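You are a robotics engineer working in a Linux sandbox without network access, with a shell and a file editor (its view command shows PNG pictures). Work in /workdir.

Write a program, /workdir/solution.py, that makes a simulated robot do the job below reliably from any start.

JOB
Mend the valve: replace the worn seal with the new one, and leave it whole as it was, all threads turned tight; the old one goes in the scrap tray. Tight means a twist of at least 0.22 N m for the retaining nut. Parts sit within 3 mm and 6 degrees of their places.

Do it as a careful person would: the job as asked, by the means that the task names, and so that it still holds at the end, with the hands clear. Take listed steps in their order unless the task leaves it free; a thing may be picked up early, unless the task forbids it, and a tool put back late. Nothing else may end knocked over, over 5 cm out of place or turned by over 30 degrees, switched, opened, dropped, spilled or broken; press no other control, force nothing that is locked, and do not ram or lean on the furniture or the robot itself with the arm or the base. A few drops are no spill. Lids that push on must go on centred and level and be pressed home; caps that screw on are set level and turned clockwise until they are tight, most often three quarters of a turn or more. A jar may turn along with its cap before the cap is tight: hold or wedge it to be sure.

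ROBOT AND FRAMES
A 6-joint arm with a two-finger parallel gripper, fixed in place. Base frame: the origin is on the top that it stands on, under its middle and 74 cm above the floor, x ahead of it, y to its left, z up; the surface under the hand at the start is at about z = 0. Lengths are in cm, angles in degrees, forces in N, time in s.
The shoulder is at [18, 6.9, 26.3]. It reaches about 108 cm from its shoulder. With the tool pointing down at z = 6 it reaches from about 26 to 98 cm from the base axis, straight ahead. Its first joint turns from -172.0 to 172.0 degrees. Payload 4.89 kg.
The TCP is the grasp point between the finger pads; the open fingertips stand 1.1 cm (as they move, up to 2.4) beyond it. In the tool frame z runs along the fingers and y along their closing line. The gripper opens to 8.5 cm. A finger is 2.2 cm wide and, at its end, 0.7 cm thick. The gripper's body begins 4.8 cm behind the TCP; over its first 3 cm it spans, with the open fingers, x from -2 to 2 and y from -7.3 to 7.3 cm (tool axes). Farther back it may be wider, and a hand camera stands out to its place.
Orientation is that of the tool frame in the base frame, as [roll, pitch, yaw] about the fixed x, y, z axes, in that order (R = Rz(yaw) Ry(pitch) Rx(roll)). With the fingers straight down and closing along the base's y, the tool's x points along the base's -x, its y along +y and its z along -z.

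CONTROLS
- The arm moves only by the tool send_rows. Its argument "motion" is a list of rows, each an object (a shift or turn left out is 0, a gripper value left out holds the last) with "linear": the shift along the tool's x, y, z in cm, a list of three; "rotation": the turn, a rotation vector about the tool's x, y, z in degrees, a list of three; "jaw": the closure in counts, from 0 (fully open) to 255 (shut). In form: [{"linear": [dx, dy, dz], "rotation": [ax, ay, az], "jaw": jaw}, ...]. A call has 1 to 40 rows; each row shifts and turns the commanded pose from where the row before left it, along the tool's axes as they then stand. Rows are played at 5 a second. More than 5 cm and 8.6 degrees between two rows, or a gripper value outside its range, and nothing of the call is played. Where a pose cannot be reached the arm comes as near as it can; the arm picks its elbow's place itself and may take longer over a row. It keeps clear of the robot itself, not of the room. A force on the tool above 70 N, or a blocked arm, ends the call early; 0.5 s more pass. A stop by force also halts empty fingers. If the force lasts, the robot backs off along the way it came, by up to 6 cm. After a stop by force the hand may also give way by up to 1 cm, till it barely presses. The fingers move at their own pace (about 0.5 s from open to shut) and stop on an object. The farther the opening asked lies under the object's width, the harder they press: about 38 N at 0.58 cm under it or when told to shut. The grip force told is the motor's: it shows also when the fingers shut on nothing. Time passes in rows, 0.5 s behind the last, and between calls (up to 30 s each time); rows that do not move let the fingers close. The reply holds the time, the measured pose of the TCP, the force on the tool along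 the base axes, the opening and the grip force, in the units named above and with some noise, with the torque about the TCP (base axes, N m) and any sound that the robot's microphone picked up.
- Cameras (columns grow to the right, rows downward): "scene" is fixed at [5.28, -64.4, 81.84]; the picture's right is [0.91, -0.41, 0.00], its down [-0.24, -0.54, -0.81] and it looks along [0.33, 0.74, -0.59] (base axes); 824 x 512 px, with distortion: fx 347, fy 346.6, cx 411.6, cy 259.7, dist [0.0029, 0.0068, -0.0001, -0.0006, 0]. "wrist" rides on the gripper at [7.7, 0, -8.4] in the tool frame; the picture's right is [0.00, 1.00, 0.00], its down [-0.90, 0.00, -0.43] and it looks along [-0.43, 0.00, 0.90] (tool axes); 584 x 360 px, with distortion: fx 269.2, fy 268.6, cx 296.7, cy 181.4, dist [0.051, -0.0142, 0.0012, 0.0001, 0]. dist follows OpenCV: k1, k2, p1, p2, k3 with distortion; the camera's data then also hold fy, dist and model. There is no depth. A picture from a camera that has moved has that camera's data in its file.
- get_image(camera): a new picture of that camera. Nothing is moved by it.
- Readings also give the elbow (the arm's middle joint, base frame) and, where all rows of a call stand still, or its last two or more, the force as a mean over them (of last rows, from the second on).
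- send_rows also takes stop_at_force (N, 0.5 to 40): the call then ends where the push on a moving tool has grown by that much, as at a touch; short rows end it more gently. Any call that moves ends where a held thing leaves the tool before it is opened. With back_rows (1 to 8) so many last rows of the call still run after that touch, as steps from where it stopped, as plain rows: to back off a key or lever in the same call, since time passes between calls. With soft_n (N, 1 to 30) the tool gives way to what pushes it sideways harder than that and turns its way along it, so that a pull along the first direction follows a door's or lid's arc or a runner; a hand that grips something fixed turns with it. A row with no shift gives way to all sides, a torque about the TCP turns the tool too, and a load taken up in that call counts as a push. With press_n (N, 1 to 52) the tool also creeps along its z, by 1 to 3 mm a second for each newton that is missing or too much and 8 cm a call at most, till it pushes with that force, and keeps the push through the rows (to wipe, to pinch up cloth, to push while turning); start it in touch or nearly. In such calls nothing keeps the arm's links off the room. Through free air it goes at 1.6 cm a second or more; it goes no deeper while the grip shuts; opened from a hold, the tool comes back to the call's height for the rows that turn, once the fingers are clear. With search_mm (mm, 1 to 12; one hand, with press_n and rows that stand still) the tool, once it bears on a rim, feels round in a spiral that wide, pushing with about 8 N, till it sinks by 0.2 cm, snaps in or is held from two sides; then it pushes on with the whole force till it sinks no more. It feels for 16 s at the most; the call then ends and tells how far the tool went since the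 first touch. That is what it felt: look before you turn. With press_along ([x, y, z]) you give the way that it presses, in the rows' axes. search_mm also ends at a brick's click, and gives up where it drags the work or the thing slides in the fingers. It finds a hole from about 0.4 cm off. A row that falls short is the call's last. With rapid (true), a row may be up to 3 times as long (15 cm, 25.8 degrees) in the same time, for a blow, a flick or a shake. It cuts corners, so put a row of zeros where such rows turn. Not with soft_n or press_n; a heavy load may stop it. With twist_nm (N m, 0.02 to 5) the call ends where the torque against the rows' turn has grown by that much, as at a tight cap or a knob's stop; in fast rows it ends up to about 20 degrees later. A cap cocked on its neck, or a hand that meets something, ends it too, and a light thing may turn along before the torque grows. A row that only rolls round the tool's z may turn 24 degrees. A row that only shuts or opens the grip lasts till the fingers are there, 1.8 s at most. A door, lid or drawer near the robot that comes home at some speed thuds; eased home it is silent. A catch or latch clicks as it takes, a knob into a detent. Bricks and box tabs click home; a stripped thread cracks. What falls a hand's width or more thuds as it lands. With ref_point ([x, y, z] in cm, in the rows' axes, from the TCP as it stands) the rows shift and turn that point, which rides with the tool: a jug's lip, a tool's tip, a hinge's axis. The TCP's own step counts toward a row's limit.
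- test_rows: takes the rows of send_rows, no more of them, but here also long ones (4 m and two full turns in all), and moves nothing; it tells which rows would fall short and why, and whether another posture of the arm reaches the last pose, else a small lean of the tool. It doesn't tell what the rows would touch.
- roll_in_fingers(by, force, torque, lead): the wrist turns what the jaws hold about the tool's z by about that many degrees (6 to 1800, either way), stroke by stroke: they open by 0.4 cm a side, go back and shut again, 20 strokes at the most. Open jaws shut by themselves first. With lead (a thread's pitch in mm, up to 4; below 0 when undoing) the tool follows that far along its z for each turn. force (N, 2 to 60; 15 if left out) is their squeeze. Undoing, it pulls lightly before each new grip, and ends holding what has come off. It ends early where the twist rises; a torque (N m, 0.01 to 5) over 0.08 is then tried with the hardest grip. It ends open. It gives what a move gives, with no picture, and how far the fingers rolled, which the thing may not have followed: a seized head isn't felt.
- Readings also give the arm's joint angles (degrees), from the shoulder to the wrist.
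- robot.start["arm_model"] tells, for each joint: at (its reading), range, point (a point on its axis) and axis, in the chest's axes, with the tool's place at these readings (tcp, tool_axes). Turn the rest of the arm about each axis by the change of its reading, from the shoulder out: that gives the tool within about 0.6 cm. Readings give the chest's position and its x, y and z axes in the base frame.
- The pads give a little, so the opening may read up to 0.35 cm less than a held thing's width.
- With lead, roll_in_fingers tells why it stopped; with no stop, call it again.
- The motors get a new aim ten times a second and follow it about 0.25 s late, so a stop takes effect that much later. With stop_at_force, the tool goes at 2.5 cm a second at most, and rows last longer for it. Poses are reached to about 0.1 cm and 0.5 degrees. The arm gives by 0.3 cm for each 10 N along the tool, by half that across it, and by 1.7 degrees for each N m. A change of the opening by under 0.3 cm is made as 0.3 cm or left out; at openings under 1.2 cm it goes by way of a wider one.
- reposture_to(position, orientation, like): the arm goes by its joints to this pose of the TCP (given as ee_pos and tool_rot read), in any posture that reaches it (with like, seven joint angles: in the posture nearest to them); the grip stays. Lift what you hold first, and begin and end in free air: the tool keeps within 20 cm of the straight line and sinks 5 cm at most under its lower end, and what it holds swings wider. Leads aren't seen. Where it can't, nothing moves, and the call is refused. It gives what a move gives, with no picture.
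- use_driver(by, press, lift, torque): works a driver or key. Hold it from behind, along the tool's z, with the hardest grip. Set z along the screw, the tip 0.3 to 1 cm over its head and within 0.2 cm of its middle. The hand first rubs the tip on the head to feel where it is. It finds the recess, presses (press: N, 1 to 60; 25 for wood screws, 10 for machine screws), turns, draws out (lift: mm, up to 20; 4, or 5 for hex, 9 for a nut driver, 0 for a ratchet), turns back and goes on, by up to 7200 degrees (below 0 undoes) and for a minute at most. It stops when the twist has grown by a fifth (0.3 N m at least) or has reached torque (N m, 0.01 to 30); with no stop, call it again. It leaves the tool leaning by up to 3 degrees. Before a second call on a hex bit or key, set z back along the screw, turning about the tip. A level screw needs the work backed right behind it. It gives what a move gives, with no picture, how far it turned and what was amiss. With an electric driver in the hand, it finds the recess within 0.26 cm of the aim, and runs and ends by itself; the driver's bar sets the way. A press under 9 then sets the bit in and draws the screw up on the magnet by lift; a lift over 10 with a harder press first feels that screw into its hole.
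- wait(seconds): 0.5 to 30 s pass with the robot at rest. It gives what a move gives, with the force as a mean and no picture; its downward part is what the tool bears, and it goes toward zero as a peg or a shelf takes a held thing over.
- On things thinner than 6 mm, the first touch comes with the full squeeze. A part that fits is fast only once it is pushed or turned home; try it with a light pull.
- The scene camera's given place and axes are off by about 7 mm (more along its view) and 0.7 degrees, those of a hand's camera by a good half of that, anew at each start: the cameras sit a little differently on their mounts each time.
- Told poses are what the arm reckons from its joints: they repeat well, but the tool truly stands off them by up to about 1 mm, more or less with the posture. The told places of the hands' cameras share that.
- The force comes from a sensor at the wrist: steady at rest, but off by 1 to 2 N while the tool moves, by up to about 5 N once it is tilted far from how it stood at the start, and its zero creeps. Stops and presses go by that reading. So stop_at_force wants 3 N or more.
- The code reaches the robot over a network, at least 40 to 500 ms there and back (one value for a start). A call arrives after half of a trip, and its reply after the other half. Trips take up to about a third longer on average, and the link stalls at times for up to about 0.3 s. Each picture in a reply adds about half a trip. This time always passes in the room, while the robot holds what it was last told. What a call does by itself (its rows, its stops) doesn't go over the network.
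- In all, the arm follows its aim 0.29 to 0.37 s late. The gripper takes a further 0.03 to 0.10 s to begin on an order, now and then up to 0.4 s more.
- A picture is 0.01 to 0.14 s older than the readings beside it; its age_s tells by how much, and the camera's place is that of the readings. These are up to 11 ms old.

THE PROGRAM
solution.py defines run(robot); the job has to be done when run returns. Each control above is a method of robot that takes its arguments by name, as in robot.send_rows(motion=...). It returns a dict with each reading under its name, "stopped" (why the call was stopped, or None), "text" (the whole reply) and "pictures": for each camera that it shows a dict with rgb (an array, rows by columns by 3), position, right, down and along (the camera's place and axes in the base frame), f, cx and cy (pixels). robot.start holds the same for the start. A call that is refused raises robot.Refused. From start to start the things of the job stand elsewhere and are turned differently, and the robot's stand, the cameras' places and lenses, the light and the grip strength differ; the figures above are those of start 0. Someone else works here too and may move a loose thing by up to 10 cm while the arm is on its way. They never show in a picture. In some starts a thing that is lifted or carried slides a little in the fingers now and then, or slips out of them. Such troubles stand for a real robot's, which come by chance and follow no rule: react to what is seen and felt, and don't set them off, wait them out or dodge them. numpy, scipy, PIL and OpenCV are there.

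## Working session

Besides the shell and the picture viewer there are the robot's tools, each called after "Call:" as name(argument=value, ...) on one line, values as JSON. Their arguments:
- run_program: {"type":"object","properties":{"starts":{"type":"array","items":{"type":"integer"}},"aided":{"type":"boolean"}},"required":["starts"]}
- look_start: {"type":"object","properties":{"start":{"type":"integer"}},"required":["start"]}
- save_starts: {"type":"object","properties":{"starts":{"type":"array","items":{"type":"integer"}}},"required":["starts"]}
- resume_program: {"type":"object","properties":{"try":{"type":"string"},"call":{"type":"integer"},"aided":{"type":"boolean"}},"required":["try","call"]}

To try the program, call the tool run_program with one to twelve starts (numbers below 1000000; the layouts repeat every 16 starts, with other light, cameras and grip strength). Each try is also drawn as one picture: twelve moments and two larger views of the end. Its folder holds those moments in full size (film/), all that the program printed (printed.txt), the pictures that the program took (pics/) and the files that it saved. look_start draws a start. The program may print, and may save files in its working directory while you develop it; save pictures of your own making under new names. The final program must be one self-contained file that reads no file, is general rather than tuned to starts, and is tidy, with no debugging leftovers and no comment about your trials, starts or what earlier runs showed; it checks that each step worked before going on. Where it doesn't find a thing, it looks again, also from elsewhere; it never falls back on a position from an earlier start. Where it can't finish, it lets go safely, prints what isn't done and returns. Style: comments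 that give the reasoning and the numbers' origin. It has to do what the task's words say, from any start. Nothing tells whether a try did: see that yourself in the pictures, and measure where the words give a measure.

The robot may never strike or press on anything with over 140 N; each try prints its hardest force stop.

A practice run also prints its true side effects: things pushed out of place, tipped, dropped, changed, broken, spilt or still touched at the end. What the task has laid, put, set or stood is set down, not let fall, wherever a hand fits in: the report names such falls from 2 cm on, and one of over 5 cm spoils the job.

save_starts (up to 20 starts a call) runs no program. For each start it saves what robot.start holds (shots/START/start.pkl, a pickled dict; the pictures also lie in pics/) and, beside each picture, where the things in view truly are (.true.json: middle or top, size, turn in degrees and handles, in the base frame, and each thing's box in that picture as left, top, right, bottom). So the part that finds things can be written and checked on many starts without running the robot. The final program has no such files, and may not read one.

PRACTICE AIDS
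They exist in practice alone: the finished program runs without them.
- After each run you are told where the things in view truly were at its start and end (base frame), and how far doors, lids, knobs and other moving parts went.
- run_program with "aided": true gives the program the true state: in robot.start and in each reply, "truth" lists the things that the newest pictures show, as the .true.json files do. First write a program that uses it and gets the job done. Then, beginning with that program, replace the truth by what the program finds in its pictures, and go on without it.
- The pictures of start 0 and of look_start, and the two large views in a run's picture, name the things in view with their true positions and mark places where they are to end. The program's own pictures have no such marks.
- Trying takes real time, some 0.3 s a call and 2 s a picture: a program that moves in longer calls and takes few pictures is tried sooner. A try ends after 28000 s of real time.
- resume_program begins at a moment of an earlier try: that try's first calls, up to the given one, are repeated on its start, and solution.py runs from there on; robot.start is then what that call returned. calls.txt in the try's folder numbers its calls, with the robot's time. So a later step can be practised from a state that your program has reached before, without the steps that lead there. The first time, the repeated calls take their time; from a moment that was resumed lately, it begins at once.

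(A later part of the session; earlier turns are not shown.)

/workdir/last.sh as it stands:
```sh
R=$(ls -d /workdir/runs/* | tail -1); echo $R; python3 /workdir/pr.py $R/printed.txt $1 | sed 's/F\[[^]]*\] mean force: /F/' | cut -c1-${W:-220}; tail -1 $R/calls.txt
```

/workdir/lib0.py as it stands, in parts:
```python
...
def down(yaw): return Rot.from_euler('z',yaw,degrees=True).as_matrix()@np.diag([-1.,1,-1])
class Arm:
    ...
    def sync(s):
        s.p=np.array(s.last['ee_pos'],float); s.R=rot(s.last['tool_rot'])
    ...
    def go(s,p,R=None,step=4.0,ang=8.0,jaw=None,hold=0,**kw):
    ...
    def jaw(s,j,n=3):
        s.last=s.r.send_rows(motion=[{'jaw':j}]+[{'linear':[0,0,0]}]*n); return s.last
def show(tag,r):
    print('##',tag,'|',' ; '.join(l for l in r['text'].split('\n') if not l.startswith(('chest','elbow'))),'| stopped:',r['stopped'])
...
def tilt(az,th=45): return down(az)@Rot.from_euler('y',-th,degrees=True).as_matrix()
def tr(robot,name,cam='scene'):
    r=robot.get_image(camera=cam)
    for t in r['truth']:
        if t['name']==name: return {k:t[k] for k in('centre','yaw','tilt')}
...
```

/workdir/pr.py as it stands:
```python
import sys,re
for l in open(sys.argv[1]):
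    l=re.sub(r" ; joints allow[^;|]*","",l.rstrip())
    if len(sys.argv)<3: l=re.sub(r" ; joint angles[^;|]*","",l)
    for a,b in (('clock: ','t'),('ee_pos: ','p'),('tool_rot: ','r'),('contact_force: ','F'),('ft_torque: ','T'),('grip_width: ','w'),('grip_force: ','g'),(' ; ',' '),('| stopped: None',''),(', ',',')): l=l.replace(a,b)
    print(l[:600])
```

```bash
cd /workdir; bash last.sh
```

```text
/workdir/runs/005_start4
## grip | t77.3 p[49.98,-3.2,17.96] r[-179.8,-0.4,19.6] F[-0.03,-0.45,0.66] T[0.05,-0.02,0.05] w4.64 g20.1
## t | t79.5 p[49.99,-3.19,18.02] r[-179.8,-0.5,79.2] F[0.0,-0.12,0.18] T[0.17,0.24,0.0] w4.64 g19.6
##   lift | t81.2 p[49.99,-3.19,18.02] r[-179.8,-0.5,79.2] F[1.51,-0.66,-5.56] T[0.16,0.21,0.0] w4.64 g19.5
## t | t84.7 p[49.97,-3.19,18.05] r[-179.9,-0.2,139.4] F[0.33,0.11,0.18] T[-0.13,0.17,0.0] w4.64 g19.7
##   lift | t86.5 p[49.97,-3.19,18.05] r[180.0,-0.3,139.4] F[1.47,-0.22,-5.48] T[-0.09,0.13,-0.01] w4.64 g19.3
## t | t90.0 p[49.98,-3.22,18.1] r[179.9,0.0,-160.2] F[-3.53,-2.5,-0.29] T[-0.16,0.06,-0.03] w4.64 g19.7
##   lift | t91.7 p[49.97,-3.22,18.1] r[-179.9,0.1,-160.2] F[-2.04,-2.59,-5.69] T[-0.29,0.0,0.0] w4.64 g19.8
## t | t95.3 p[49.99,-3.24,18.12] r[-179.8,0.0,-100.6] F[-3.25,-3.13,-0.21] T[0.08,-0.02,-0.03] w4.64 g19.1
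##   lift | t97.0 p[49.99,-3.24,18.12] r[-179.9,0.1,-100.4] F[-1.99,-3.39,-5.13] T[-0.06,0.03,-0.02] w4.64 g19.5
## t | t100.5 p[50.02,-3.24,18.15] r[-179.7,0.1,-40.3] F[-3.72,-2.7,-0.19] T[0.06,-0.04,-0.03] w4.64 g20.1
##   lift | t102.3 p[50.02,-3.24,18.15] r[-179.7,0.1,-40.3] F[-2.38,-3.37,-5.07] T[0.05,-0.06,-0.01] w4.64 g19.9
{'centre': [50.0,-3.2,17.0],'yaw': -115.0,'tilt': 0}
## grip | t113.4 p[50.04,-3.2,18.16] r[-179.7,-0.3,19.5] F[-0.59,-0.36,1.77] T[0.07,-0.08,0.01] w4.64 g20.5
## t | t115.6 p[50.01,-3.15,18.18] r[-179.8,-0.4,79.6] F[-0.98,0.07,1.99] T[0.02,-0.01,-0.04] w4.64 g20.3
##   lift | t117.3 p[50.0,-3.15,18.19] r[-179.8,-0.4,79.6] F[0.55,-0.51,-5.39] T[0.06,-0.11,0.04] w4.64 g19.4
## t | t120.8 p[49.96,-3.17,18.21] r[-180.0,-0.4,139.4] F[-3.22,1.42,1.1] T[-0.11,0.11,-0.02] w4.64 g19.7
##   lift | t122.6 p[49.95,-3.17,18.21] r[180.0,-0.4,139.5] F[-1.34,2.02,-4.42] T[-0.06,0.27,-0.03] w4.64 g19.8
## t | t126.1 p[49.95,-3.22,18.24] r[179.9,-0.3,-160.5] F[-6.25,-0.57,0.84] T[-0.19,0.01,-0.04] w4.64 g20.0
##   lift | t127.9 p[49.95,-3.22,18.24] r[179.9,-0.2,-160.5] F[-2.57,-2.42,-5.02] T[-0.21,0.01,0.03] w4.64 g20.1
## t | t131.4 p[50.0,-3.27,18.26] r[-180.0,0.0,-100.4] F[-3.69,-2.18,-0.26] T[-0.12,0.03,-0.03] w4.64 g20.5
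##   lift | t133.2 p[49.99,-3.27,18.27] r[-179.9,0.0,-100.4] F[-3.36,-2.44,-5.24] T[-0.17,-0.09,-0.03] w4.64 g19.7
## t | t136.7 p[50.05,-3.27,18.31] r[-179.7,-0.1,-40.7] F[-1.23,-3.98,-0.96] T[0.09,-0.05,-0.03] w4.64 g20.1
##   lift | t138.5 p[50.05,-3.26,18.31] r[-179.8,-0.1,-40.6] F[-0.65,-5.03,-6.21] T[0.01,-0.04,-0.03] w4.64 g19.6
{'centre': [50.0,-3.2,17.2],'yaw': -175.0,'tilt': 0}
## grip | t149.6 p[50.02,-3.21,18.31] r[-179.8,-0.4,19.5] F[-0.69,-0.3,2.13] T[0.0,-0.01,0.01] w4.64 g20.0
## t | t151.8 p[49.99,-3.19,18.34] r[-179.8,-0.4,79.3] F[-1.02,-0.26,3.2] T[0.05,-0.08,-0.04] w4.64 g20.6
##   lift | t153.6 p[49.99,-3.19,18.34] r[-179.8,-0.4,79.3] F[0.67,-0.87,-5.06] T[0.04,-0.12,-0.02] w4.64 g19.7
## t | t157.1 p[49.96,-3.19,18.38] r[180.0,-0.3,139.4] F[-0.94,0.24,3.19] T[-0.16,0.19,-0.03] w4.64 g20.2
##   lift | t158.9 p[49.96,-3.19,18.39] r[179.8,-0.3,139.4] F[1.23,-0.27,-4.62] T[-0.18,0.18,-0.03] w4.64 g19.6
## t | t162.4 p[49.95,-3.23,18.41] r[179.8,-0.1,-160.7] F[-3.33,-3.15,3.23] T[0.01,0.03,-0.03] w4.64 g19.4
##   lift | t164.2 p[49.95,-3.23,18.42] r[179.9,-0.1,-160.6] F[-1.31,-3.29,-4.42] T[0.0,-0.05,-0.01] w4.64 g19.6
## t | t167.7 p[50.0,-3.25,18.45] r[179.9,0.1,-100.8] F[-2.78,-2.39,3.38] T[-0.15,0.09,-0.03] w4.64 g20.2
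##   lift | t169.5 p[50.0,-3.25,18.45] r[179.8,0.1,-100.8] F[-1.08,-2.96,-4.13] T[-0.14,0.04,-0.03] w4.64 g19.8
## t | t173.0 p[50.04,-3.23,18.48] r[179.9,0.1,-40.5] F[0.06,-3.25,2.62] T[-0.17,0.16,-0.02] w4.64 g20.0
##   lift | t174.8 p[50.04,-3.23,18.48] r[179.9,0.0,-40.5] F[3.77,-2.86,-5.22] T[-0.23,0.16,-0.03] w4.64 g20.0
{'centre': [50.0,-3.2,17.3],'yaw': 124.0,'tilt': 0}
## grip | t185.5 p[49.99,-3.21,18.38] r[-179.7,-0.3,19.4] F[-0.32,-0.06,0.54] T[0.01,-0.06,-0.01] w4.64 g19.9
## t | t187.7 p[50.0,-3.17,18.42] r[-179.8,-0.3,79.3] F[0.15,-0.43,0.84] T[0.07,0.02,-0.01] w4.64 g19.3
##   lift | t189.5 p[50.0,-3.17,18.42] r[-179.8,-0.3,79.3] F[1.53,-0.85,-7.63] T[0.06,-0.05,0.0] w4.64 g19.8
## t | t193.0 p[49.97,-3.18,18.45] r[179.9,-0.3,139.4] F[0.17,-0.03,0.72] T[-0.29,0.21,-0.03] w4.64 g20.3
##   lift | t194.7 p[49.97,-3.19,18.45] r[179.8,-0.3,139.4] F[1.32,-1.37,-7.66] T[-0.1,0.14,-0.03] w4.64 g20.0
## t | t198.2 p[49.98,-3.21,18.47] r[179.8,-0.1,-160.7] F[-3.59,-2.91,0.19] T[-0.14,0.11,-0.03] w4.64 g20.1
##   lift | t200.0 p[49.97,-3.2,18.47] r[179.8,-0.1,-160.4] F[-1.41,-2.96,-7.33] T[-0.18,0.08,-0.03] w4.64 g20.4
## t | t203.5 p[50.0,-3.23,18.5] r[179.9,0.1,-100.5] F[-3.21,-2.46,0.35] T[-0.16,0.04,-0.03] w4.64 g20.2
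##   lift | t205.2 p[50.0,-3.23,18.5] r[179.9,0.1,-100.5] F[-1.69,-2.97,-7.27] T[-0.19,0.0,0.0] w4.64 g19.9
## t | t208.8 p[50.03,-3.24,18.52] r[180.0,0.2,-40.3] F[-3.1,-1.98,-0.15] T[-0.19,0.1,-0.03] w4.64 g20.0
##   lift | t210.5 p[50.03,-3.24,18.52] r[179.9,0.1,-40.4] F[3.73,-2.78,-8.61] T[-0.12,0.09,0.05] w4.64 g19.7
{'centre': [50.0,-3.2,17.5],'yaw': 65.0,'tilt': 0}
## up | t219.7 p[50.0,-3.15,23.43] r[-179.6,0.2,-40.5] F[0.2,-0.2,0.1] T[0.04,0.02,-0.02] w8.52 g0.1
{'centre': [50.0,-3.2,17.5],'yaw': 65.0,'tilt': 0}
113 220.2 s get_image
```

```bash
cd /workdir; cat > body.py <<'E'
def run(robot):
    a=Arm(robot)
    V=np.array([50,-3.2,0.])
    a.go(V+[0,0,23],down(0))
    a.go(V+[0,0,18.5],step=1)
    for k in range(8):
        r=a.last=robot.roll_in_fingers(by=-720,force=20,lead=-2); a.sync(); show('roll',r)
        print(tr(robot,'retaining nut','wrist'))
        if r['grip_force']>5: break
    show('up',a.go(a.p+[0,0,5],step=0.3,stop_at_force=10))
    print(tr(robot,'retaining nut','wrist'))
E
cat lib0.py body.py > solution.py
```

```text
(no output)
```

Call:
resume_program(try="005_start4", call=113, aided=true)

```text
start 4: the program ran to its end; ended at 288 s after 6 calls; force stops 0; side effects: valve nut is still touched; picture: runs/006_start4/film.png
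truly, at the start (base frame, cm): new seal middle [62.9, 2.4, 0.8], turned -66.0 degrees; piston middle [50.0, -3.2, 9.2], turned 0.0 degrees; float middle [50.0, -3.2, 13.6], turned 0.0 degrees; retaining nut middle [50.0, -3.2, 16.7], turned 0.0 degrees; flush button middle [50.0, -3.2, 20.0], turned 0.0 degrees; worn seal middle [50.0, -3.2, 5.8], turned 0.0 degrees; valve scrap top [75.2, -15.3, 0.4], turned -7.0 degrees
truly, at the end (base frame, cm): new seal middle [62.9, 2.4, 0.8], turned -66.0 degrees; piston middle [50.0, -3.2, 9.2], turned 0.0 degrees; float middle [50.0, -3.2, 13.6], turned 0.0 degrees; retaining nut middle [50.0, -3.2, 23.2], turned 15.0 degrees; flush button middle [40.0, -18.0, 1.3], turned 0.0 degrees; worn seal middle [50.0, -3.2, 5.8], turned 0.0 degrees; valve scrap top [75.2, -15.3, 0.4], turned -7.0 degrees; leaflet middle [60.8, 27.2, 13.3], turned 8.0 degrees; scrap tray middle [75.2, -15.3, 1.1], turned -7.0 degrees
## roll | clock: 281.4 ; ee_pos: [49.97, -3.17, 19.57] ; tool_rot: [179.8, -0.3, -50.3] ; contact_force: [0.0, -0.3, -0.5] ; ft_torque: [0.07, -0.02, 0.0] ; grip_width: 4.76 ; grip_force: 42.0 ; joint angles: [-21.6, 2.4, 0.0, 127.3, 129.9, 90.3, -151.4] ; fingers rolled: -670.0 ; strokes: 5 ; stopped: it has come off its thread and is still held | stopped: it has come off its thread and is still held
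{'centre': [50.0, -3.2, 18.3], 'yaw': 15.0, 'tilt': 1}
## up | clock: 286.7 ; ee_pos: [49.96, -3.17, 24.48] ; tool_rot: [179.8, -0.3, -50.3] ; contact_force: [0.1, -0.2, -0.2] ; ft_torque: [0.03, 0.0, -0.02] ; grip_width: 4.76 ; grip_force: 42.2 ; joint angles: [-21.6, -2.3, 0.0, 123.2, 121.1, 90.3, -151.4] ; joints allow a turn about the tool's z of: [320.0, -20.0] | stopped: None
{'centre': [50.0, -3.2, 23.2], 'yaw': 15.0, 'tilt': 1}
```

```bash
cd /workdir; W=500 bash last.sh
```

```text
/workdir/runs/006_start4
## roll | t281.4 p[49.97,-3.17,19.57] r[179.8,-0.3,-50.3] F[0.0,-0.3,-0.5] T[0.07,-0.02,0.0] w4.76 g42.0; fingers rolled: -670.0 strokes: 5 stopped: it has come off its thread and is still held | stopped: it has come off its thread and is still held
{'centre': [50.0,-3.2,18.3],'yaw': 15.0,'tilt': 1}
## up | t286.7 p[49.96,-3.17,24.48] r[179.8,-0.3,-50.3] F[0.1,-0.2,-0.2] T[0.03,0.0,-0.02] w4.76 g42.2
{'centre': [50.0,-3.2,23.2],'yaw': 15.0,'tilt': 1}
119 287.1 s get_image
```

```bash
cd /workdir; cat > body.py <<'E'
def run(robot):
    a=Arm(robot)
    V=np.array([50,-3.2,0.])
    a.go([48,-20,26],down(0)); a.go([48,-20,4])
    show('set',a.go([48,-20,1.5],step=0.2,stop_at_force=4))
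    a.jaw(0); a.go(a.p+[0,0,6]); print(tr(robot,'retaining nut','wrist'))
    a.go([48,-20,30]); a.go([42,-3.2,26],tilt(0)); 
    a.go([44,-3.2,19]);robot.get_image(camera='wrist')
    for name,z,park in (('float',13.9,[58,-22]),('piston',10.0,[66,-24])):
        g=V+[-0.4,0,z]
        a.go(g+[-5,0,5]); show('at',a.go(g,step=1,hold=2,stop_at_force=8));robot.get_image(camera='wrist')
        show('grip',a.jaw(255,4));robot.get_image(camera='wrist')
        for k in range(4): show('lift',a.go(a.p+[0,0,3.2 if name=='piston' else 2.4],step=0.5,hold=2,stop_at_force=15))
        print(tr(robot,name,'wrist'))
        a.go([a.p[0],a.p[1],27]);robot.get_image(camera='wrist')
        foot=11.8 if name=='float' else 6.6
        a.go(park+[27]); a.go(park+[z-foot+1.5])
        show('set',a.go(park+[z-foot-0.5],step=0.2,stop_at_force=4))
        a.jaw(0); a.go(a.p+[-4,0,4]); print(tr(robot,name,'wrist'))
        a.go([a.p[0],a.p[1],27]); a.go([42,-3.2,27])
    a.go([44,-3.2,19]);robot.get_image(camera='wrist')
    g=V+[-0.83,0,5.5+0.2+2.38]
    a.go(g+[-5,0,5]);robot.get_image(camera='wrist'); show('at',a.go(g,step=1,hold=2,stop_at_force=8));robot.get_image(camera='wrist')
    show('grip',a.jaw(255,4));robot.get_image(camera='wrist');robot.get_image(camera='scene')
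    for k in range(6): show('lift',a.go(a.p+[0,0,3],step=0.5,hold=2,stop_at_force=15))
    print(tr(robot,'worn seal','wrist'))
E
cat lib0.py body.py > solution.py
```

```text
(no output)
```

Call:
resume_program(try="006_start4", call=119, aided=true)

```text
start 4: the program ran to its end; ended at 417 s after 66 calls; force stops 0; side effects: none; picture: runs/007_start4/film.png
truly, at the start (base frame, cm): new seal middle [62.9, 2.4, 0.8], turned -66.0 degrees; piston middle [50.0, -3.2, 9.2], turned 0.0 degrees; float middle [50.0, -3.2, 13.6], turned 0.0 degrees; retaining nut middle [50.0, -3.2, 16.7], turned 0.0 degrees; flush button middle [50.0, -3.2, 20.0], turned 0.0 degrees; worn seal middle [50.0, -3.2, 5.8], turned 0.0 degrees; valve scrap top [75.2, -15.3, 0.4], turned -7.0 degrees
truly, at the end (base frame, cm): new seal middle [62.9, 2.4, 0.8], turned -66.0 degrees; piston middle [50.0, -3.2, 9.2], turned 0.0 degrees; float middle [50.0, -3.2, 13.6], turned 0.0 degrees; retaining nut middle [48.0, -20.0, 1.4], turned -114.0 degrees; flush button middle [40.0, -18.0, 1.3], turned 0.0 degrees; worn seal middle [50.0, -3.2, 5.8], turned 0.0 degrees; valve scrap top [75.2, -15.3, 0.4], turned -7.0 degrees
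e: [-1.76, 0.68, 0.49] ; ft_torque: [-0.09, -0.12, -0.06] ; grip_width: 0.0 ; grip_force: 32.8 ; joint angles: [-59.7, -54.0, 0.0, 158.2, 125.3, 53.8, -54.6] ; joints allow a turn about the tool's z of: [230.0, -120.0] | stopped: None
## lift | clock: 402.4 ; ee_pos: [40.02, -3.28, 29.99] ; tool_rot: [177.9, 41.1, -179.0] ; contact_force: [-1.2, 0.8, -0.2] ; mean force: [-1.16, 0.89, -0.08] ; ft_torque: [-0.08, -0.13, -0.09] ; grip_width: 0.0 ; grip_force: 32.7 ; joint angles: [-59.7, -55.7, 0.0, 154.0, 119.4, 53.8, -54.5] ; joints allow a turn about the tool's z of: [230.0, -120.0] | stopped: None
## lift | clock: 405.1 ; ee_pos: [40.01, -3.31, 33.06] ; tool_rot: [177.9, 41.1, -179.0] ; contact_force: [-1.3, 0.7, 0.3] ; mean force: [-1.31, 0.76, 0.24] ; ft_torque: [-0.08, -0.1, -0.09] ; grip_width: 0.0 ; grip_force: 32.7 ; joint angles: [-59.7, -56.7, 0.0, 149.5, 114.0, 53.8, -54.5] ; joints allow a turn about the tool's z of: [230.0, -120.0] | stopped: None
## lift | clock: 407.8 ; ee_pos: [40.0, -3.27, 36.02] ; tool_rot: [177.9, 41.1, -179.0] ; contact_force: [-1.5, 0.8, 0.0] ; mean force: [-1.27, 0.73, -0.04] ; ft_torque: [-0.08, -0.15, -0.11] ; grip_width: 0.0 ; grip_force: 32.8 ; joint angles: [-59.7, -56.8, 0.0, 145.2, 109.4, 53.8, -54.6] ; joints allow a turn about the tool's z of: [230.0, -120.0] | stopped: None
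## lift | clock: 410.6 ; ee_pos: [40.0, -3.37, 39.1] ; tool_rot: [177.9, 41.1, -179.0] ; contact_force: [-1.5, 0.7, 0.2] ; mean force: [-1.48, 0.77, 0.1] ; ft_torque: [-0.08, -0.12, -0.08] ; grip_width: 0.0 ; grip_force: 32.7 ; joint angles: [-59.9, -56.3, 0.0, 140.7, 105.3, 53.7, -54.8] ; joints allow a turn about the tool's z of: [230.0, -120.0] | stopped: None
## lift | clock: 413.3 ; ee_pos: [39.98, -3.34, 42.07] ; tool_rot: [177.9, 41.1, -179.0] ; contact_force: [-1.5, 0.5, -0.3] ; mean force: [-1.37, 0.62, -0.19] ; ft_torque: [-0.05, -0.16, -0.06] ; grip_width: 0.0 ; grip_force: 32.5 ; joint angles: [-60.0, -55.6, 0.0, 136.2, 101.5, 53.7, -54.8] ; joints allow a turn about the tool's z of: [230.0, -120.0] | stopped: None
## lift | clock: 416.0 ; ee_pos: [40.0, -3.41, 45.12] ; tool_rot: [177.9, 41.1, -179.0] ; contact_force: [-1.7, 0.6, -0.2] ; mean force: [-1.56, 0.61, 0.0] ; ft_torque: [-0.06, -0.19, -0.07] ; grip_width: 0.0 ; grip_force: 32.2 ; joint angles: [-59.9, -54.4, 0.0, 131.5, 98.1, 53.7, -54.8] ; joints allow a turn about the tool's z of: [230.0, -120.0] | stopped: None
{'centre': [50.0, -3.2, 5.8], 'yaw': 0.0, 'tilt': 0}
```

```bash
cd /workdir; W=200 bash last.sh; R=$(ls -d /workdir/runs/* | tail -1); ls $R/pics | grep png | tr '\n' ' '
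```

```text
/workdir/runs/007_start4
## set | t297.4 p[48.04,-20.02,2.66] r[-179.8,-0.1,-179.8] F[0.3,-0.7,1.2] T[0.07,-0.01,0.01] w4.76 g41.7; stopped in row 10: the force on the tool changed by as much as was asked; the commanded pose 
{'centre': [48.0,-20.0,1.4],'yaw': -114.0,'tilt': 0}
## at | t314.5 p[47.8,-4.71,20.75] r[180.0,41.0,179.9] F[-1.35,0.99,0.48] T[-0.08,-0.11,-0.06] w8.52 g0.2
## grip | t317.9 p[47.68,-3.32,20.87] r[178.0,41.5,-179.4] F[-4.2,37.11,6.41] T[0.32,-0.25,0.73] w1.08 g41.5
## lift | t320.3 p[47.69,-3.33,20.91] r[177.6,40.7,-179.5] F[-1.7,1.9,0.7] T[0.0,-0.06,-0.01] w1.08 g41.5; stopped in row 3: the force on the tool changed by as much as was asked; the commanded pose n
## lift | t321.9 p[47.49,-3.34,21.21] r[177.9,40.9,-179.2] F[-22.7,-4.6,12.6] T[-0.31,-0.23,-0.4] w0.48 g34.6; stopped in row 3: the force on the tool changed by as much as was asked; the commanded po
## lift | t325.0 p[47.5,-3.37,23.7] r[178.0,41.3,-179.0] F[-1.11,0.99,-0.37] T[-0.06,-0.14,-0.1] w0.0 g33.9
## lift | t327.6 p[47.52,-3.37,26.08] r[178.0,41.3,-179.0] F[-1.23,1.06,-0.21] T[-0.13,-0.11,-0.13] w0.0 g33.3
{'centre': [50.0,-3.2,13.6],'yaw': 0.0,'tilt': 0}
## set | t337.8 p[58.17,-22.02,2.53] r[178.0,41.3,-179.0] F[-1.2,1.0,1.4] T[-0.1,-0.08,-0.09] w0.0 g34.0; stopped in row 9: the force on the tool changed by as much as was asked; the commanded pose no
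{'centre': [50.0,-3.2,13.6],'yaw': 0.0,'tilt': 0}
## at | t350.1 p[42.22,-3.22,26.33] r[178.0,41.3,-179.0] F[-1.5,1.2,0.3] T[-0.13,-0.13,-0.12] w8.52 g0.2; out of reach,approached as far as the arm can: row 1 (row 1: the arm would meet the robot's bo
## grip | t353.5 p[42.26,-3.18,26.33] r[178.0,41.3,-179.0] F[-1.51,0.88,0.24] T[-0.09,-0.11,-0.09] w0.0 g33.6
## lift | t357.2 p[42.29,-3.2,29.51] r[178.0,41.3,-179.0] F[-1.31,0.77,-0.43] T[-0.06,-0.15,-0.08] w0.0 g32.9
## lift | t360.1 p[42.28,-3.17,32.64] r[178.0,41.3,-179.0] F[-1.59,0.76,-0.31] T[-0.08,-0.21,-0.1] w0.0 g32.7
## lift | t363.1 p[42.36,-3.27,35.86] r[178.0,41.3,-179.0] F[-1.44,1.02,-0.46] T[-0.09,-0.2,-0.11] w0.0 g33.0
## lift | t366.0 p[42.35,-3.24,39.0] r[178.0,41.3,-179.0] F[-1.55,0.88,-0.31] T[-0.11,-0.19,-0.12] w0.0 g32.8
{'centre': [50.0,-3.2,9.2],'yaw': 0.0,'tilt': 0}
## set | t377.0 p[58.69,-24.1,19.06] r[178.0,41.3,-179.0] F[-1.3,0.9,0.2] T[-0.09,-0.11,-0.09] w0.0 g33.2
{'centre': [50.0,-3.2,9.2],'yaw': 0.0,'tilt': 0}
## at | t394.7 p[39.97,-3.28,27.03] r[177.9,41.1,-179.0] F[-1.7,0.6,0.6] T[-0.07,-0.1,-0.05] w8.52 g0.0; out of reach,approached as far as the arm can: row 6 (row 6: the arm would meet the robot's bod
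## grip | t398.2 p[39.97,-3.28,27.03] r[177.9,41.1,-179.0] F[-1.76,0.68,0.49] T[-0.09,-0.12,-0.06] w0.0 g32.8
## lift | t402.4 p[40.02,-3.28,29.99] r[177.9,41.1,-179.0] F[-1.16,0.89,-0.08] T[-0.08,-0.13,-0.09] w0.0 g32.7
## lift | t405.1 p[40.01,-3.31,33.06] r[177.9,41.1,-179.0] F[-1.31,0.76,0.24] T[-0.08,-0.1,-0.09] w0.0 g32.7
## lift | t407.8 p[40.0,-3.27,36.02] r[177.9,41.1,-179.0] F[-1.27,0.73,-0.04] T[-0.08,-0.15,-0.11] w0.0 g32.8
## lift | t410.6 p[40.0,-3.37,39.1] r[177.9,41.1,-179.0] F[-1.48,0.77,0.1] T[-0.08,-0.12,-0.08] w0.0 g32.7
## lift | t413.3 p[39.98,-3.34,42.07] r[177.9,41.1,-179.0] F[-1.37,0.62,-0.19] T[-0.05,-0.16,-0.06] w0.0 g32.5
## lift | t416.0 p[40.0,-3.41,45.12] r[177.9,41.1,-179.0] F[-1.56,0.61,0.0] T[-0.06,-0.19,-0.07] w0.0 g32.2
{'centre': [50.0,-3.2,5.8],'yaw': 0.0,'tilt': 0}
185 416.5 s get_image
154_wrist.png 161_wrist.png 165_wrist.png 169_wrist.png 171_wrist.png 176_wrist.png 178_wrist.png 185_wrist.png 190_wrist.png 193_wrist.png 198_wrist.png 200_wrist.png 207_wrist.png 211_wrist.png 213_wrist.png 216_wrist.png 218_wrist.png 219_scene.png 226_wrist.png 
```

```bash
cd /workdir; grep -o "out of reach.*" runs/007_start4/printed.txt | head -2 | cut -c1-500; cat > body.py <<'E'
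def run(robot):
    a=Arm(robot)
    a.go([55,0,35])
    def ok(P,R):
        rows=[];p=a.p;Rc=a.R
        for q,Rn in [([60,0,35],R)]+[(q,R) for q in P]:
            rows.append({'linear':(Rc.T@(np.array(q)-p)).tolist(),'rotation':np.degrees(Rot.from_matrix(Rc.T@Rn).as_rotvec()).tolist()})
            p=np.array(q,float);Rc=Rn
        return robot.test_rows(motion=rows)
    r=ok([[50,0,27],[50,0,8]],tilt(0)); print(r)
    r=ok([[60,0,27],[60,0,8]],tilt(70)); print(r)
    good=r['text']
    for x in (44,48,52,56,62):
        for az in (-120,-90,-60,-45,-30,0,30,45,60,75,90,120):
            r=ok([[x,0,30],[x,0,20],[x,0,8],[x,0,3]],tilt(az))
            print(x,az,r['text'][:110].replace('\n',' '))
E
cat lib0.py body.py > solution.py
```

```text
out of reach, approached as far as the arm can: row 1 (row 1: the arm would meet the robot's body; short by 0.8 cm and 0.0 degrees) ; joints allow a turn about the tool's z of: [220.0, -130.0] | stopped: None
out of reach, approached as far as the arm can: row 6 (row 6: the arm would meet the robot's body; short by 0.9 cm and 0.0 degrees) ; joints allow a turn about the tool's z of: [230.0, -120.0] | stopped: None
```

Call:
run_program(starts=[4], aided=true)

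```text
start 4: the program ran to its end; ended at 32 s after 63 calls; force stops 0; side effects: none; picture: runs/008_start4/film.png
truly, at the start (base frame, cm): new seal middle [62.9, 2.4, 0.8], turned -66.0 degrees; piston middle [50.0, -3.2, 9.2], turned 0.0 degrees; float middle [50.0, -3.2, 13.6], turned 0.0 degrees; retaining nut middle [50.0, -3.2, 16.7], turned 0.0 degrees; flush button middle [50.0, -3.2, 20.0], turned 0.0 degrees; worn seal middle [50.0, -3.2, 5.8], turned 0.0 degrees; valve scrap top [75.2, -15.3, 0.4], turned -7.0 degrees
truly, at the end (base frame, cm): new seal middle [62.9, 2.4, 0.8], turned -66.0 degrees; piston middle [50.0, -3.2, 9.2], turned 0.0 degrees; float middle [50.0, -3.2, 13.6], turned 0.0 degrees; retaining nut middle [50.0, -3.2, 16.7], turned 0.0 degrees; flush button middle [50.0, -3.2, 20.0], turned 0.0 degrees; worn seal middle [50.0, -3.2, 5.8], turned 0.0 degrees; valve scrap top [75.2, -15.3, 0.4], turned -7.0 degrees; leaflet middle [60.8, 27.2, 13.3], turned 8.0 degrees; scrap tray middle [75.2, -15.3, 1.1], turned -7.0 degrees
ap', 'top': [75.2, -15.3, 0.4], 'size': [10.4, 10.4], 'yaw': -7.0}, {'name': 'leaflet', 'centre': [60.8, 27.2, 13.3], 'size': [42.0, 19.3, 26.5], 'yaw': 8.0, 'tilt': 0, 'foot_top_z': [0.0, 26.5]}, {'name': 'scrap tray', 'centre': [75.2, -15.3, 1.1], 'size': [11.0, 11.0, 2.2], 'yaw': -7.0, 'tilt': 0, 'foot_top_z': [0.0, 2.2]}], 'pictures': {}}
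44 -120 every row is in reach
44 -90 every row is in reach
44 -60 every row is in reach
44 -45 every row is in reach
44 -30 would fall short: row 3, 4, 5 (row 3: the arm would meet the robot's body; short by 3.1 cm and 0.0 degrees; no
44 0 would fall short: row 3, 4, 5 (row 3: the arm would meet the robot's body; short by 8.4 cm and 0.0 degrees; an
44 30 would fall short: row 3, 4, 5 (row 3: the arm would meet the robot's body; short by 1.1 cm and 0.0 degrees; no
44 45 every row is in reach
44 60 every row is in reach
44 75 every row is in reach
44 90 every row is in reach
44 120 every row is in reach
48 -120 every row is in reach
48 -90 every row is in reach
48 -60 every row is in reach
48 -45 every row is in reach
48 -30 every row is in reach
48 0 would fall short: row 3, 4, 5 (row 3: the arm would meet the robot's body; short by 3.1 cm and 0.0 degrees; no
48 30 would fall short: row 5 (row 5: the arm would meet the robot's body; short by 1.1 cm and 0.0 degrees; no clear
48 45 every row is in reach
48 60 every row is in reach
48 75 every row is in reach
48 90 every row is in reach
48 120 every row is in reach
52 -120 every row is in reach
52 -90 every row is in reach
52 -60 every row is in reach
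52 -45 every row is in reach
52 -30 every row is in reach
52 0 every row is in reach
52 30 every row is in reach
52 45 every row is in reach
52 60 every row is in reach
52 75 every row is in reach
52 90 every row is in reach
52 120 every row is in reach
56 -120 every row is in reach
56 -90 every row is in reach
56 -60 every row is in reach
56 -45 every row is in reach
56 -30 every row is in reach
56 0 every row is in reach
56 30 every row is in reach
56 45 every row is in reach
56 60 every row is in reach
56 75 every row is in reach
56 90 every row is in reach
56 120 every row is in reach
62 -120 every row is in reach
62 -90 every row is in reach
62 -60 every row is in reach
62 -45 every row is in reach
62 -30 every row is in reach
62 0 every row is in reach
62 30 every row is in reach
62 45 every row is in reach
62 60 every row is in reach
62 75 every row is in reach
62 90 every row is in reach
62 120 every row is in reach
```

```bash
cd /workdir; W=600 bash last.sh | cut -c1-600 | awk 'NR<=3{print;next}{print substr($0,1,90)}'
```

```text
/workdir/runs/008_start4
{'stopped': None,'text': 'every row is in reach','every row is in reach': '','truth': [{'name': 'new seal','centre': [62.9,2.4,0.8],'size': [5.8,5.8,1.6],'yaw': -66.0,'tilt': 0,'foot_top_z': [0.0,1.6]},{'name': 'piston','centre': [50.0,-3.2,9.2],'size': [5.8,5.8,5.2],'yaw': 0.0,'tilt': 0,'foot_top_z': [6.6,11.8]},{'name': 'float','centre': [50.0,-3.2,13.6],'size': [5.8,5.8,3.6],'yaw': 0.0,'tilt': 0,'foot_top_z': [11.8,15.4]},{'name': 'retaining nut','centre': [50.0,-3.2,16.7],'size': [4.8,4.8,2.7],'yaw': 0.0,'tilt': 0,'foot_top_z': [15.4,18.1]},{'name': 'flush button','centre': [50.0,-3.2,20.0
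{'stopped': None,'text': 'every row is in reach','every row is in reach': '','truth': [{'name': 'new seal','centre': [62.9,2.4,0.8],'size': [5.8,5.8,1.6],'yaw': -66.0,'tilt': 0,'foot_top_z': [0.0,1.6]},{'name': 'piston','centre': [50.0,-3.2,9.2],'size': [5.8,5.8,5.2],'yaw': 0.0,'tilt': 0,'foot_top_z': [6.6,11.8]},{'name': 'float','centre': [50.0,-3.2,13.6],'size': [5.8,5.8,3.6],'yaw': 0.0,'tilt': 0,'foot_top_z': [11.8,15.4]},{'name': 'retaining nut','centre': [50.0,-3.2,16.7],'size': [4.8,4.8,2.7],'yaw': 0.0,'tilt': 0,'foot_top_z': [15.4,18.1]},{'name': 'flush button','centre': [50.0,-3.2,20.0
44 -120 every row is in reach
44 -90 every row is in reach
44 -60 every row is in reach
44 -45 every row is in reach
44 -30 would fall short: row 3,4,5 (row 3: the arm would meet the robot's body; short by 3
44 0 would fall short: row 3,4,5 (row 3: the arm would meet the robot's body; short by 8.4
44 30 would fall short: row 3,4,5 (row 3: the arm would meet the robot's body; short by 1.
44 45 every row is in reach
44 60 every row is in reach
44 75 every row is in reach
44 90 every row is in reach
44 120 every row is in reach
48 -120 every row is in reach
48 -90 every row is in reach
48 -60 every row is in reach
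48 -45 every row is in reach
48 -30 every row is in reach
48 0 would fall short: row 3,4,5 (row 3: the arm would meet the robot's body; short by 3.1
48 30 would fall short: row 5 (row 5: the arm would meet the robot's body; short by 1.1 cm
48 45 every row is in reach
48 60 every row is in reach
48 75 every row is in reach
48 90 every row is in reach
48 120 every row is in reach
52 -120 every row is in reach
52 -90 every row is in reach
52 -60 every row is in reach
52 -45 every row is in reach
52 -30 every row is in reach
52 0 every row is in reach
52 30 every row is in reach
52 45 every row is in reach
52 60 every row is in reach
52 75 every row is in reach
52 90 every row is in reach
52 120 every row is in reach
56 -120 every row is in reach
56 -90 every row is in reach
56 -60 every row is in reach
56 -45 every row is in reach
56 -30 every row is in reach
56 0 every row is in reach
56 30 every row is in reach
56 45 every row is in reach
56 60 every row is in reach
56 75 every row is in reach
56 90 every row is in reach
56 120 every row is in reach
62 -120 every row is in reach
62 -90 every row is in reach
62 -60 every row is in reach
62 -45 every row is in reach
62 -30 every row is in reach
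62 0 every row is in reach
62 30 every row is in reach
62 45 every row is in reach
62 60 every row is in reach
62 75 every row is in reach
62 90 every row is in reach
62 120 every row is in reach
63 31.6 s test_rows
```

```bash
cd /workdir; cat > body.py <<'E'
def run(robot):
    a=Arm(robot)
    V=np.array([50,-3.2,0.])
    a.go([38,-6,26],down(0)); a.go([36,-6,4])
    show('set',a.go([36,-6,1.5],step=0.2,stop_at_force=4))
    a.jaw(0); a.go(a.p+[0,0,6]); print(tr(robot,'retaining nut','wrist'))
    az=70; u=np.array([np.cos(np.radians(az)),np.sin(np.radians(az)),0]); Z=np.array([0,0,1.])
    a.go([38,-8,30]); a.go(V-6*u+27*Z,tilt(az)); 
    a.go(V-5*u+19*Z);robot.get_image(camera='wrist')
    for name,z,park in (('float',13.9,[50,-22]),('piston',10.0,[62,-22])):
        g=V-0.4*u+z*Z
        a.go(g-5*u+5*Z); show('at',a.go(g,step=1,hold=2,stop_at_force=8));robot.get_image(camera='wrist')
        show('grip',a.jaw(255,4));robot.get_image(camera='wrist')
        for k in range(4): show('lift',a.go(a.p+[0,0,3.6 if name=='piston' else 2.4],step=0.5,hold=2,stop_at_force=15))
        print(tr(robot,name,'wrist'))
        a.go([a.p[0],a.p[1],27]);robot.get_image(camera='wrist')
        foot=11.8 if name=='float' else 6.6
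        a.go(park+[27]); a.go(park+[z-foot+1.5])
        show('set',a.go(park+[z-foot-0.5],step=0.2,stop_at_force=4))
        a.jaw(0); a.go(a.p-4*u+4*Z); print(tr(robot,name,'wrist'))
        a.go([a.p[0],a.p[1],27]); a.go(V-6*u+27*Z)
    a.go(V-4*u+19*Z);robot.get_image(camera='wrist')
    g=V-0.83*u+(5.5+0.2+2.38)*Z
    a.go(g-5*u+5*Z);robot.get_image(camera='wrist'); show('at',a.go(g,step=1,hold=2,stop_at_force=8));robot.get_image(camera='wrist')
    show('grip',a.jaw(255,4));robot.get_image(camera='wrist');robot.get_image(camera='scene')
    for k in range(6): show('lift',a.go(a.p+[0,0,3],step=0.5,hold=2,stop_at_force=15))
    print(tr(robot,'worn seal','wrist'))
E
cat lib0.py body.py > solution.py
```

```text
(no output)
```

Call:
resume_program(try="006_start4", call=119, aided=true)

```text
start 4: the program ran to its end; ended at 424 s after 66 calls; force stops 0; side effects: valve worn is still touched; picture: runs/009_start4/film.png
truly, at the start (base frame, cm): new seal middle [62.9, 2.4, 0.8], turned -66.0 degrees; piston middle [50.0, -3.2, 9.2], turned 0.0 degrees; float middle [50.0, -3.2, 13.6], turned 0.0 degrees; retaining nut middle [50.0, -3.2, 16.7], turned 0.0 degrees; flush button middle [50.0, -3.2, 20.0], turned 0.0 degrees; worn seal middle [50.0, -3.2, 5.8], turned 0.0 degrees; valve scrap top [75.2, -15.3, 0.4], turned -7.0 degrees
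truly, at the end (base frame, cm): new seal middle [62.9, 2.4, 0.8], turned -66.0 degrees; piston middle [62.2, -21.6, 2.6], turned -1.0 degrees; float middle [50.1, -21.6, 1.8], turned -1.0 degrees; retaining nut middle [36.1, -6.0, 1.4], turned -114.0 degrees; flush button middle [40.0, -18.0, 1.3], turned 0.0 degrees; worn seal middle [50.0, -3.1, 23.3], turned -2.0 degrees; valve scrap top [75.2, -15.3, 0.4], turned -7.0 degrees; leaflet middle [60.8, 27.2, 13.3], turned 8.0 degrees; scrap tray middle [75.2, -15.3, 1.1], turned -7.0 degrees
2, 0.48, 2.37] ; ft_torque: [0.09, -0.08, -0.04] ; grip_width: 3.52 ; grip_force: 42.0 ; joint angles: [-46.2, 22.7, 0.0, 134.8, 134.0, 50.5, -124.6] ; joints allow a turn about the tool's z of: [300.0, -50.0] | stopped: None
## lift | clock: 408.2 ; ee_pos: [49.65, -3.99, 11.08] ; tool_rot: [-179.8, 44.7, -110.2] ; contact_force: [-1.2, 0.0, -10.7] ; mean force: [-1.36, 0.18, -10.86] ; ft_torque: [-0.02, -0.17, -0.19] ; grip_width: 3.52 ; grip_force: 41.6 ; joint angles: [-46.2, 17.6, 0.0, 134.3, 128.6, 50.7, -124.4] ; joints allow a turn about the tool's z of: [300.0, -50.0] | stopped: None
## lift | clock: 411.0 ; ee_pos: [49.66, -4.03, 14.12] ; tool_rot: [179.8, 45.1, -110.4] ; contact_force: [-0.1, 0.5, -10.8] ; mean force: [-1.53, 0.81, -10.96] ; ft_torque: [0.0, -0.22, -0.2] ; grip_width: 3.52 ; grip_force: 41.8 ; joint angles: [-46.3, 13.0, 0.0, 133.0, 122.1, 50.5, -124.6] ; joints allow a turn about the tool's z of: [300.0, -50.0] | stopped: None
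## lift | clock: 413.8 ; ee_pos: [49.66, -4.01, 17.04] ; tool_rot: [179.8, 45.2, -110.5] ; contact_force: [-0.4, 1.5, -10.5] ; mean force: [-1.04, 1.1, -10.73] ; ft_torque: [-0.01, -0.16, -0.18] ; grip_width: 3.52 ; grip_force: 41.2 ; joint angles: [-46.3, 8.7, 0.0, 131.6, 116.4, 50.5, -124.6] ; joints allow a turn about the tool's z of: [300.0, -50.0] | stopped: None
## lift | clock: 416.5 ; ee_pos: [49.68, -4.01, 20.05] ; tool_rot: [179.8, 45.2, -110.4] ; contact_force: [0.0, 0.9, -10.4] ; mean force: [-1.02, 0.71, -10.83] ; ft_torque: [0.01, -0.19, -0.15] ; grip_width: 3.52 ; grip_force: 41.9 ; joint angles: [-46.3, 4.7, 0.0, 129.8, 110.7, 50.5, -124.6] ; joints allow a turn about the tool's z of: [300.0, -50.0] | stopped: None
## lift | clock: 419.9 ; ee_pos: [49.69, -4.0, 22.95] ; tool_rot: [179.8, 45.2, -110.5] ; contact_force: [-1.7, 0.6, -0.9] ; mean force: [-1.65, 0.39, -1.0] ; ft_torque: [0.03, -0.15, -0.18] ; grip_width: 2.27 ; grip_force: 42.2 ; joint angles: [-46.3, 1.5, 0.0, 127.7, 105.2, 50.4, -124.6] ; joints allow a turn about the tool's z of: [300.0, -50.0] | stopped: None
## lift | clock: 422.8 ; ee_pos: [49.67, -4.0, 25.91] ; tool_rot: [179.8, 45.2, -110.5] ; contact_force: [-1.9, 0.7, -1.2] ; mean force: [-1.83, 0.58, -1.06] ; ft_torque: [0.05, -0.19, -0.2] ; grip_width: 2.27 ; grip_force: 42.5 ; joint angles: [-46.3, -1.5, 0.0, 125.3, 99.8, 50.4, -124.6] ; joints allow a turn about the tool's z of: [300.0, -50.0] | stopped: None
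{'centre': [50.0, -3.1, 23.3], 'yaw': -1.0, 'tilt': 0}
```

```bash
cd /workdir; W=170 bash last.sh; R=$(ls -d /workdir/runs/* | tail -1); ls $R/pics | grep png | tr '\n' ' '
```

```text
/workdir/runs/009_start4
## set | t297.4 p[36.12,-6.02,2.65] r[-180.0,0.1,-179.7] F[0.2,-0.4,0.3] T[0.08,0.01,0.01] w4.76 g41.8; stopped in row 10: the force on the tool changed by as much as was
{'centre': [36.1,-6.0,1.4],'yaw': -114.0,'tilt': 0}
## at | t315.9 p[49.84,-3.68,13.95] r[-179.8,44.8,-110.1] F[-1.89,0.59,-0.28] T[-0.02,-0.18,-0.18] w8.52 g0.2
## grip | t319.1 p[49.84,-3.69,13.98] r[-179.8,44.9,-110.1] F[-1.79,0.52,-0.21] T[0.05,-0.17,-0.16] w5.68 g41.2
## lift | t322.4 p[49.83,-3.66,16.31] r[-179.8,44.9,-110.1] F[-1.77,0.88,-1.38] T[0.07,-0.2,-0.2] w5.68 g41.5
## lift | t324.9 p[49.79,-3.66,18.72] r[-179.8,44.9,-110.1] F[-1.55,0.84,-1.25] T[0.07,-0.16,-0.16] w5.68 g41.6
## lift | t327.5 p[49.85,-3.66,21.17] r[-179.8,44.9,-110.1] F[-1.77,0.97,-1.25] T[0.02,-0.16,-0.18] w5.68 g41.6
## lift | t330.0 p[49.85,-3.67,23.53] r[-179.8,44.9,-110.1] F[-1.72,0.99,-1.42] T[0.06,-0.19,-0.18] w5.68 g41.2
{'centre': [50.0,-3.2,23.2],'yaw': -1.0,'tilt': 1}
## set | t340.3 p[49.93,-22.06,2.18] r[-179.9,44.9,-110.2] F[-1.8,1.1,0.8] T[0.01,-0.12,-0.18] w5.68 g41.3; stopped in row 10: the force on the tool changed by as much as
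{'centre': [50.1,-21.6,1.8],'yaw': -1.0,'tilt': 0}
## at | t355.6 p[49.87,-3.6,10.08] r[-179.9,44.9,-110.2] F[-1.69,0.63,-0.67] T[0.04,-0.2,-0.16] w8.52 g0.0
## grip | t358.9 p[49.87,-3.63,10.11] r[-179.9,44.9,-110.2] F[-1.88,0.5,-0.14] T[-0.01,-0.18,-0.18] w5.28 g41.3
## lift | t362.8 p[49.9,-3.63,13.7] r[-179.9,44.9,-110.2] F[-2.18,0.74,-1.59] T[0.13,-0.23,-0.22] w5.28 g41.7
## lift | t365.9 p[49.88,-3.62,17.35] r[-179.9,44.9,-110.2] F[-2.06,0.8,-1.78] T[0.08,-0.21,-0.2] w5.28 g41.6
## lift | t369.0 p[49.88,-3.6,20.99] r[-179.9,44.9,-110.2] F[-1.92,0.55,-1.6] T[0.1,-0.2,-0.19] w5.28 g41.4
## lift | t372.2 p[49.88,-3.62,24.59] r[-179.9,44.9,-110.2] F[-1.86,0.65,-1.56] T[0.05,-0.18,-0.17] w5.28 g41.7
{'centre': [50.1,-3.2,23.7],'yaw': -1.0,'tilt': 0}
## set | t382.8 p[62.05,-22.03,3.51] r[-179.9,44.9,-110.2] F[-1.8,0.5,-0.1] T[0.03,-0.17,-0.17] w5.28 g41.7; stopped in row 10: the force on the tool changed by as much a
{'centre': [62.2,-21.6,2.6],'yaw': -1.0,'tilt': 0}
## at | t400.8 p[49.68,-3.98,8.15] r[-179.9,44.9,-110.2] F[-1.8,0.29,-0.24] T[0.02,-0.16,-0.15] w8.52 g0.1
## grip | t404.1 p[49.7,-4.02,8.17] r[-179.8,44.9,-110.2] F[-1.92,0.48,2.37] T[0.09,-0.08,-0.04] w3.52 g42.0
## lift | t408.2 p[49.65,-3.99,11.08] r[-179.8,44.7,-110.2] F[-1.36,0.18,-10.86] T[-0.02,-0.17,-0.19] w3.52 g41.6
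## lift | t411.0 p[49.66,-4.03,14.12] r[179.8,45.1,-110.4] F[-1.53,0.81,-10.96] T[0.0,-0.22,-0.2] w3.52 g41.8
## lift | t413.8 p[49.66,-4.01,17.04] r[179.8,45.2,-110.5] F[-1.04,1.1,-10.73] T[-0.01,-0.16,-0.18] w3.52 g41.2
## lift | t416.5 p[49.68,-4.01,20.05] r[179.8,45.2,-110.4] F[-1.02,0.71,-10.83] T[0.01,-0.19,-0.15] w3.52 g41.9
## lift | t419.9 p[49.69,-4.0,22.95] r[179.8,45.2,-110.5] F[-1.65,0.39,-1.0] T[0.03,-0.15,-0.18] w2.27 g42.2
## lift | t422.8 p[49.67,-4.0,25.91] r[179.8,45.2,-110.5] F[-1.83,0.58,-1.06] T[0.05,-0.19,-0.2] w2.27 g42.5
{'centre': [50.0,-3.1,23.3],'yaw': -1.0,'tilt': 0}
185 423.2 s get_image
155_wrist.png 161_wrist.png 166_wrist.png 169_wrist.png 171_wrist.png 177_wrist.png 179_wrist.png 186_wrist.png 191_wrist.png 194_wrist.png 199_wrist.png 201_wrist.png 208_wrist.png 212_wrist.png 214_wrist.png 217_wrist.png 219_wrist.png 220_scene.png 227_wrist.png 
```

```bash
cd /workdir; R=runs/009_start4/pics; python3 - <<'E'
from PIL import Image
fs=[161,166,169,179,191,194,201,212,214,217,219,227]
S=Image.new('RGB',(584*3,360*4))
for k,f in enumerate(fs):
    S.paste(Image.open(f'/workdir/runs/009_start4/pics/{f}_wrist.png').rotate(180),((k%3)*584,(k//3)*360))
S.save('/workdir/v/a.png')
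E
```

```text
(no output)
```

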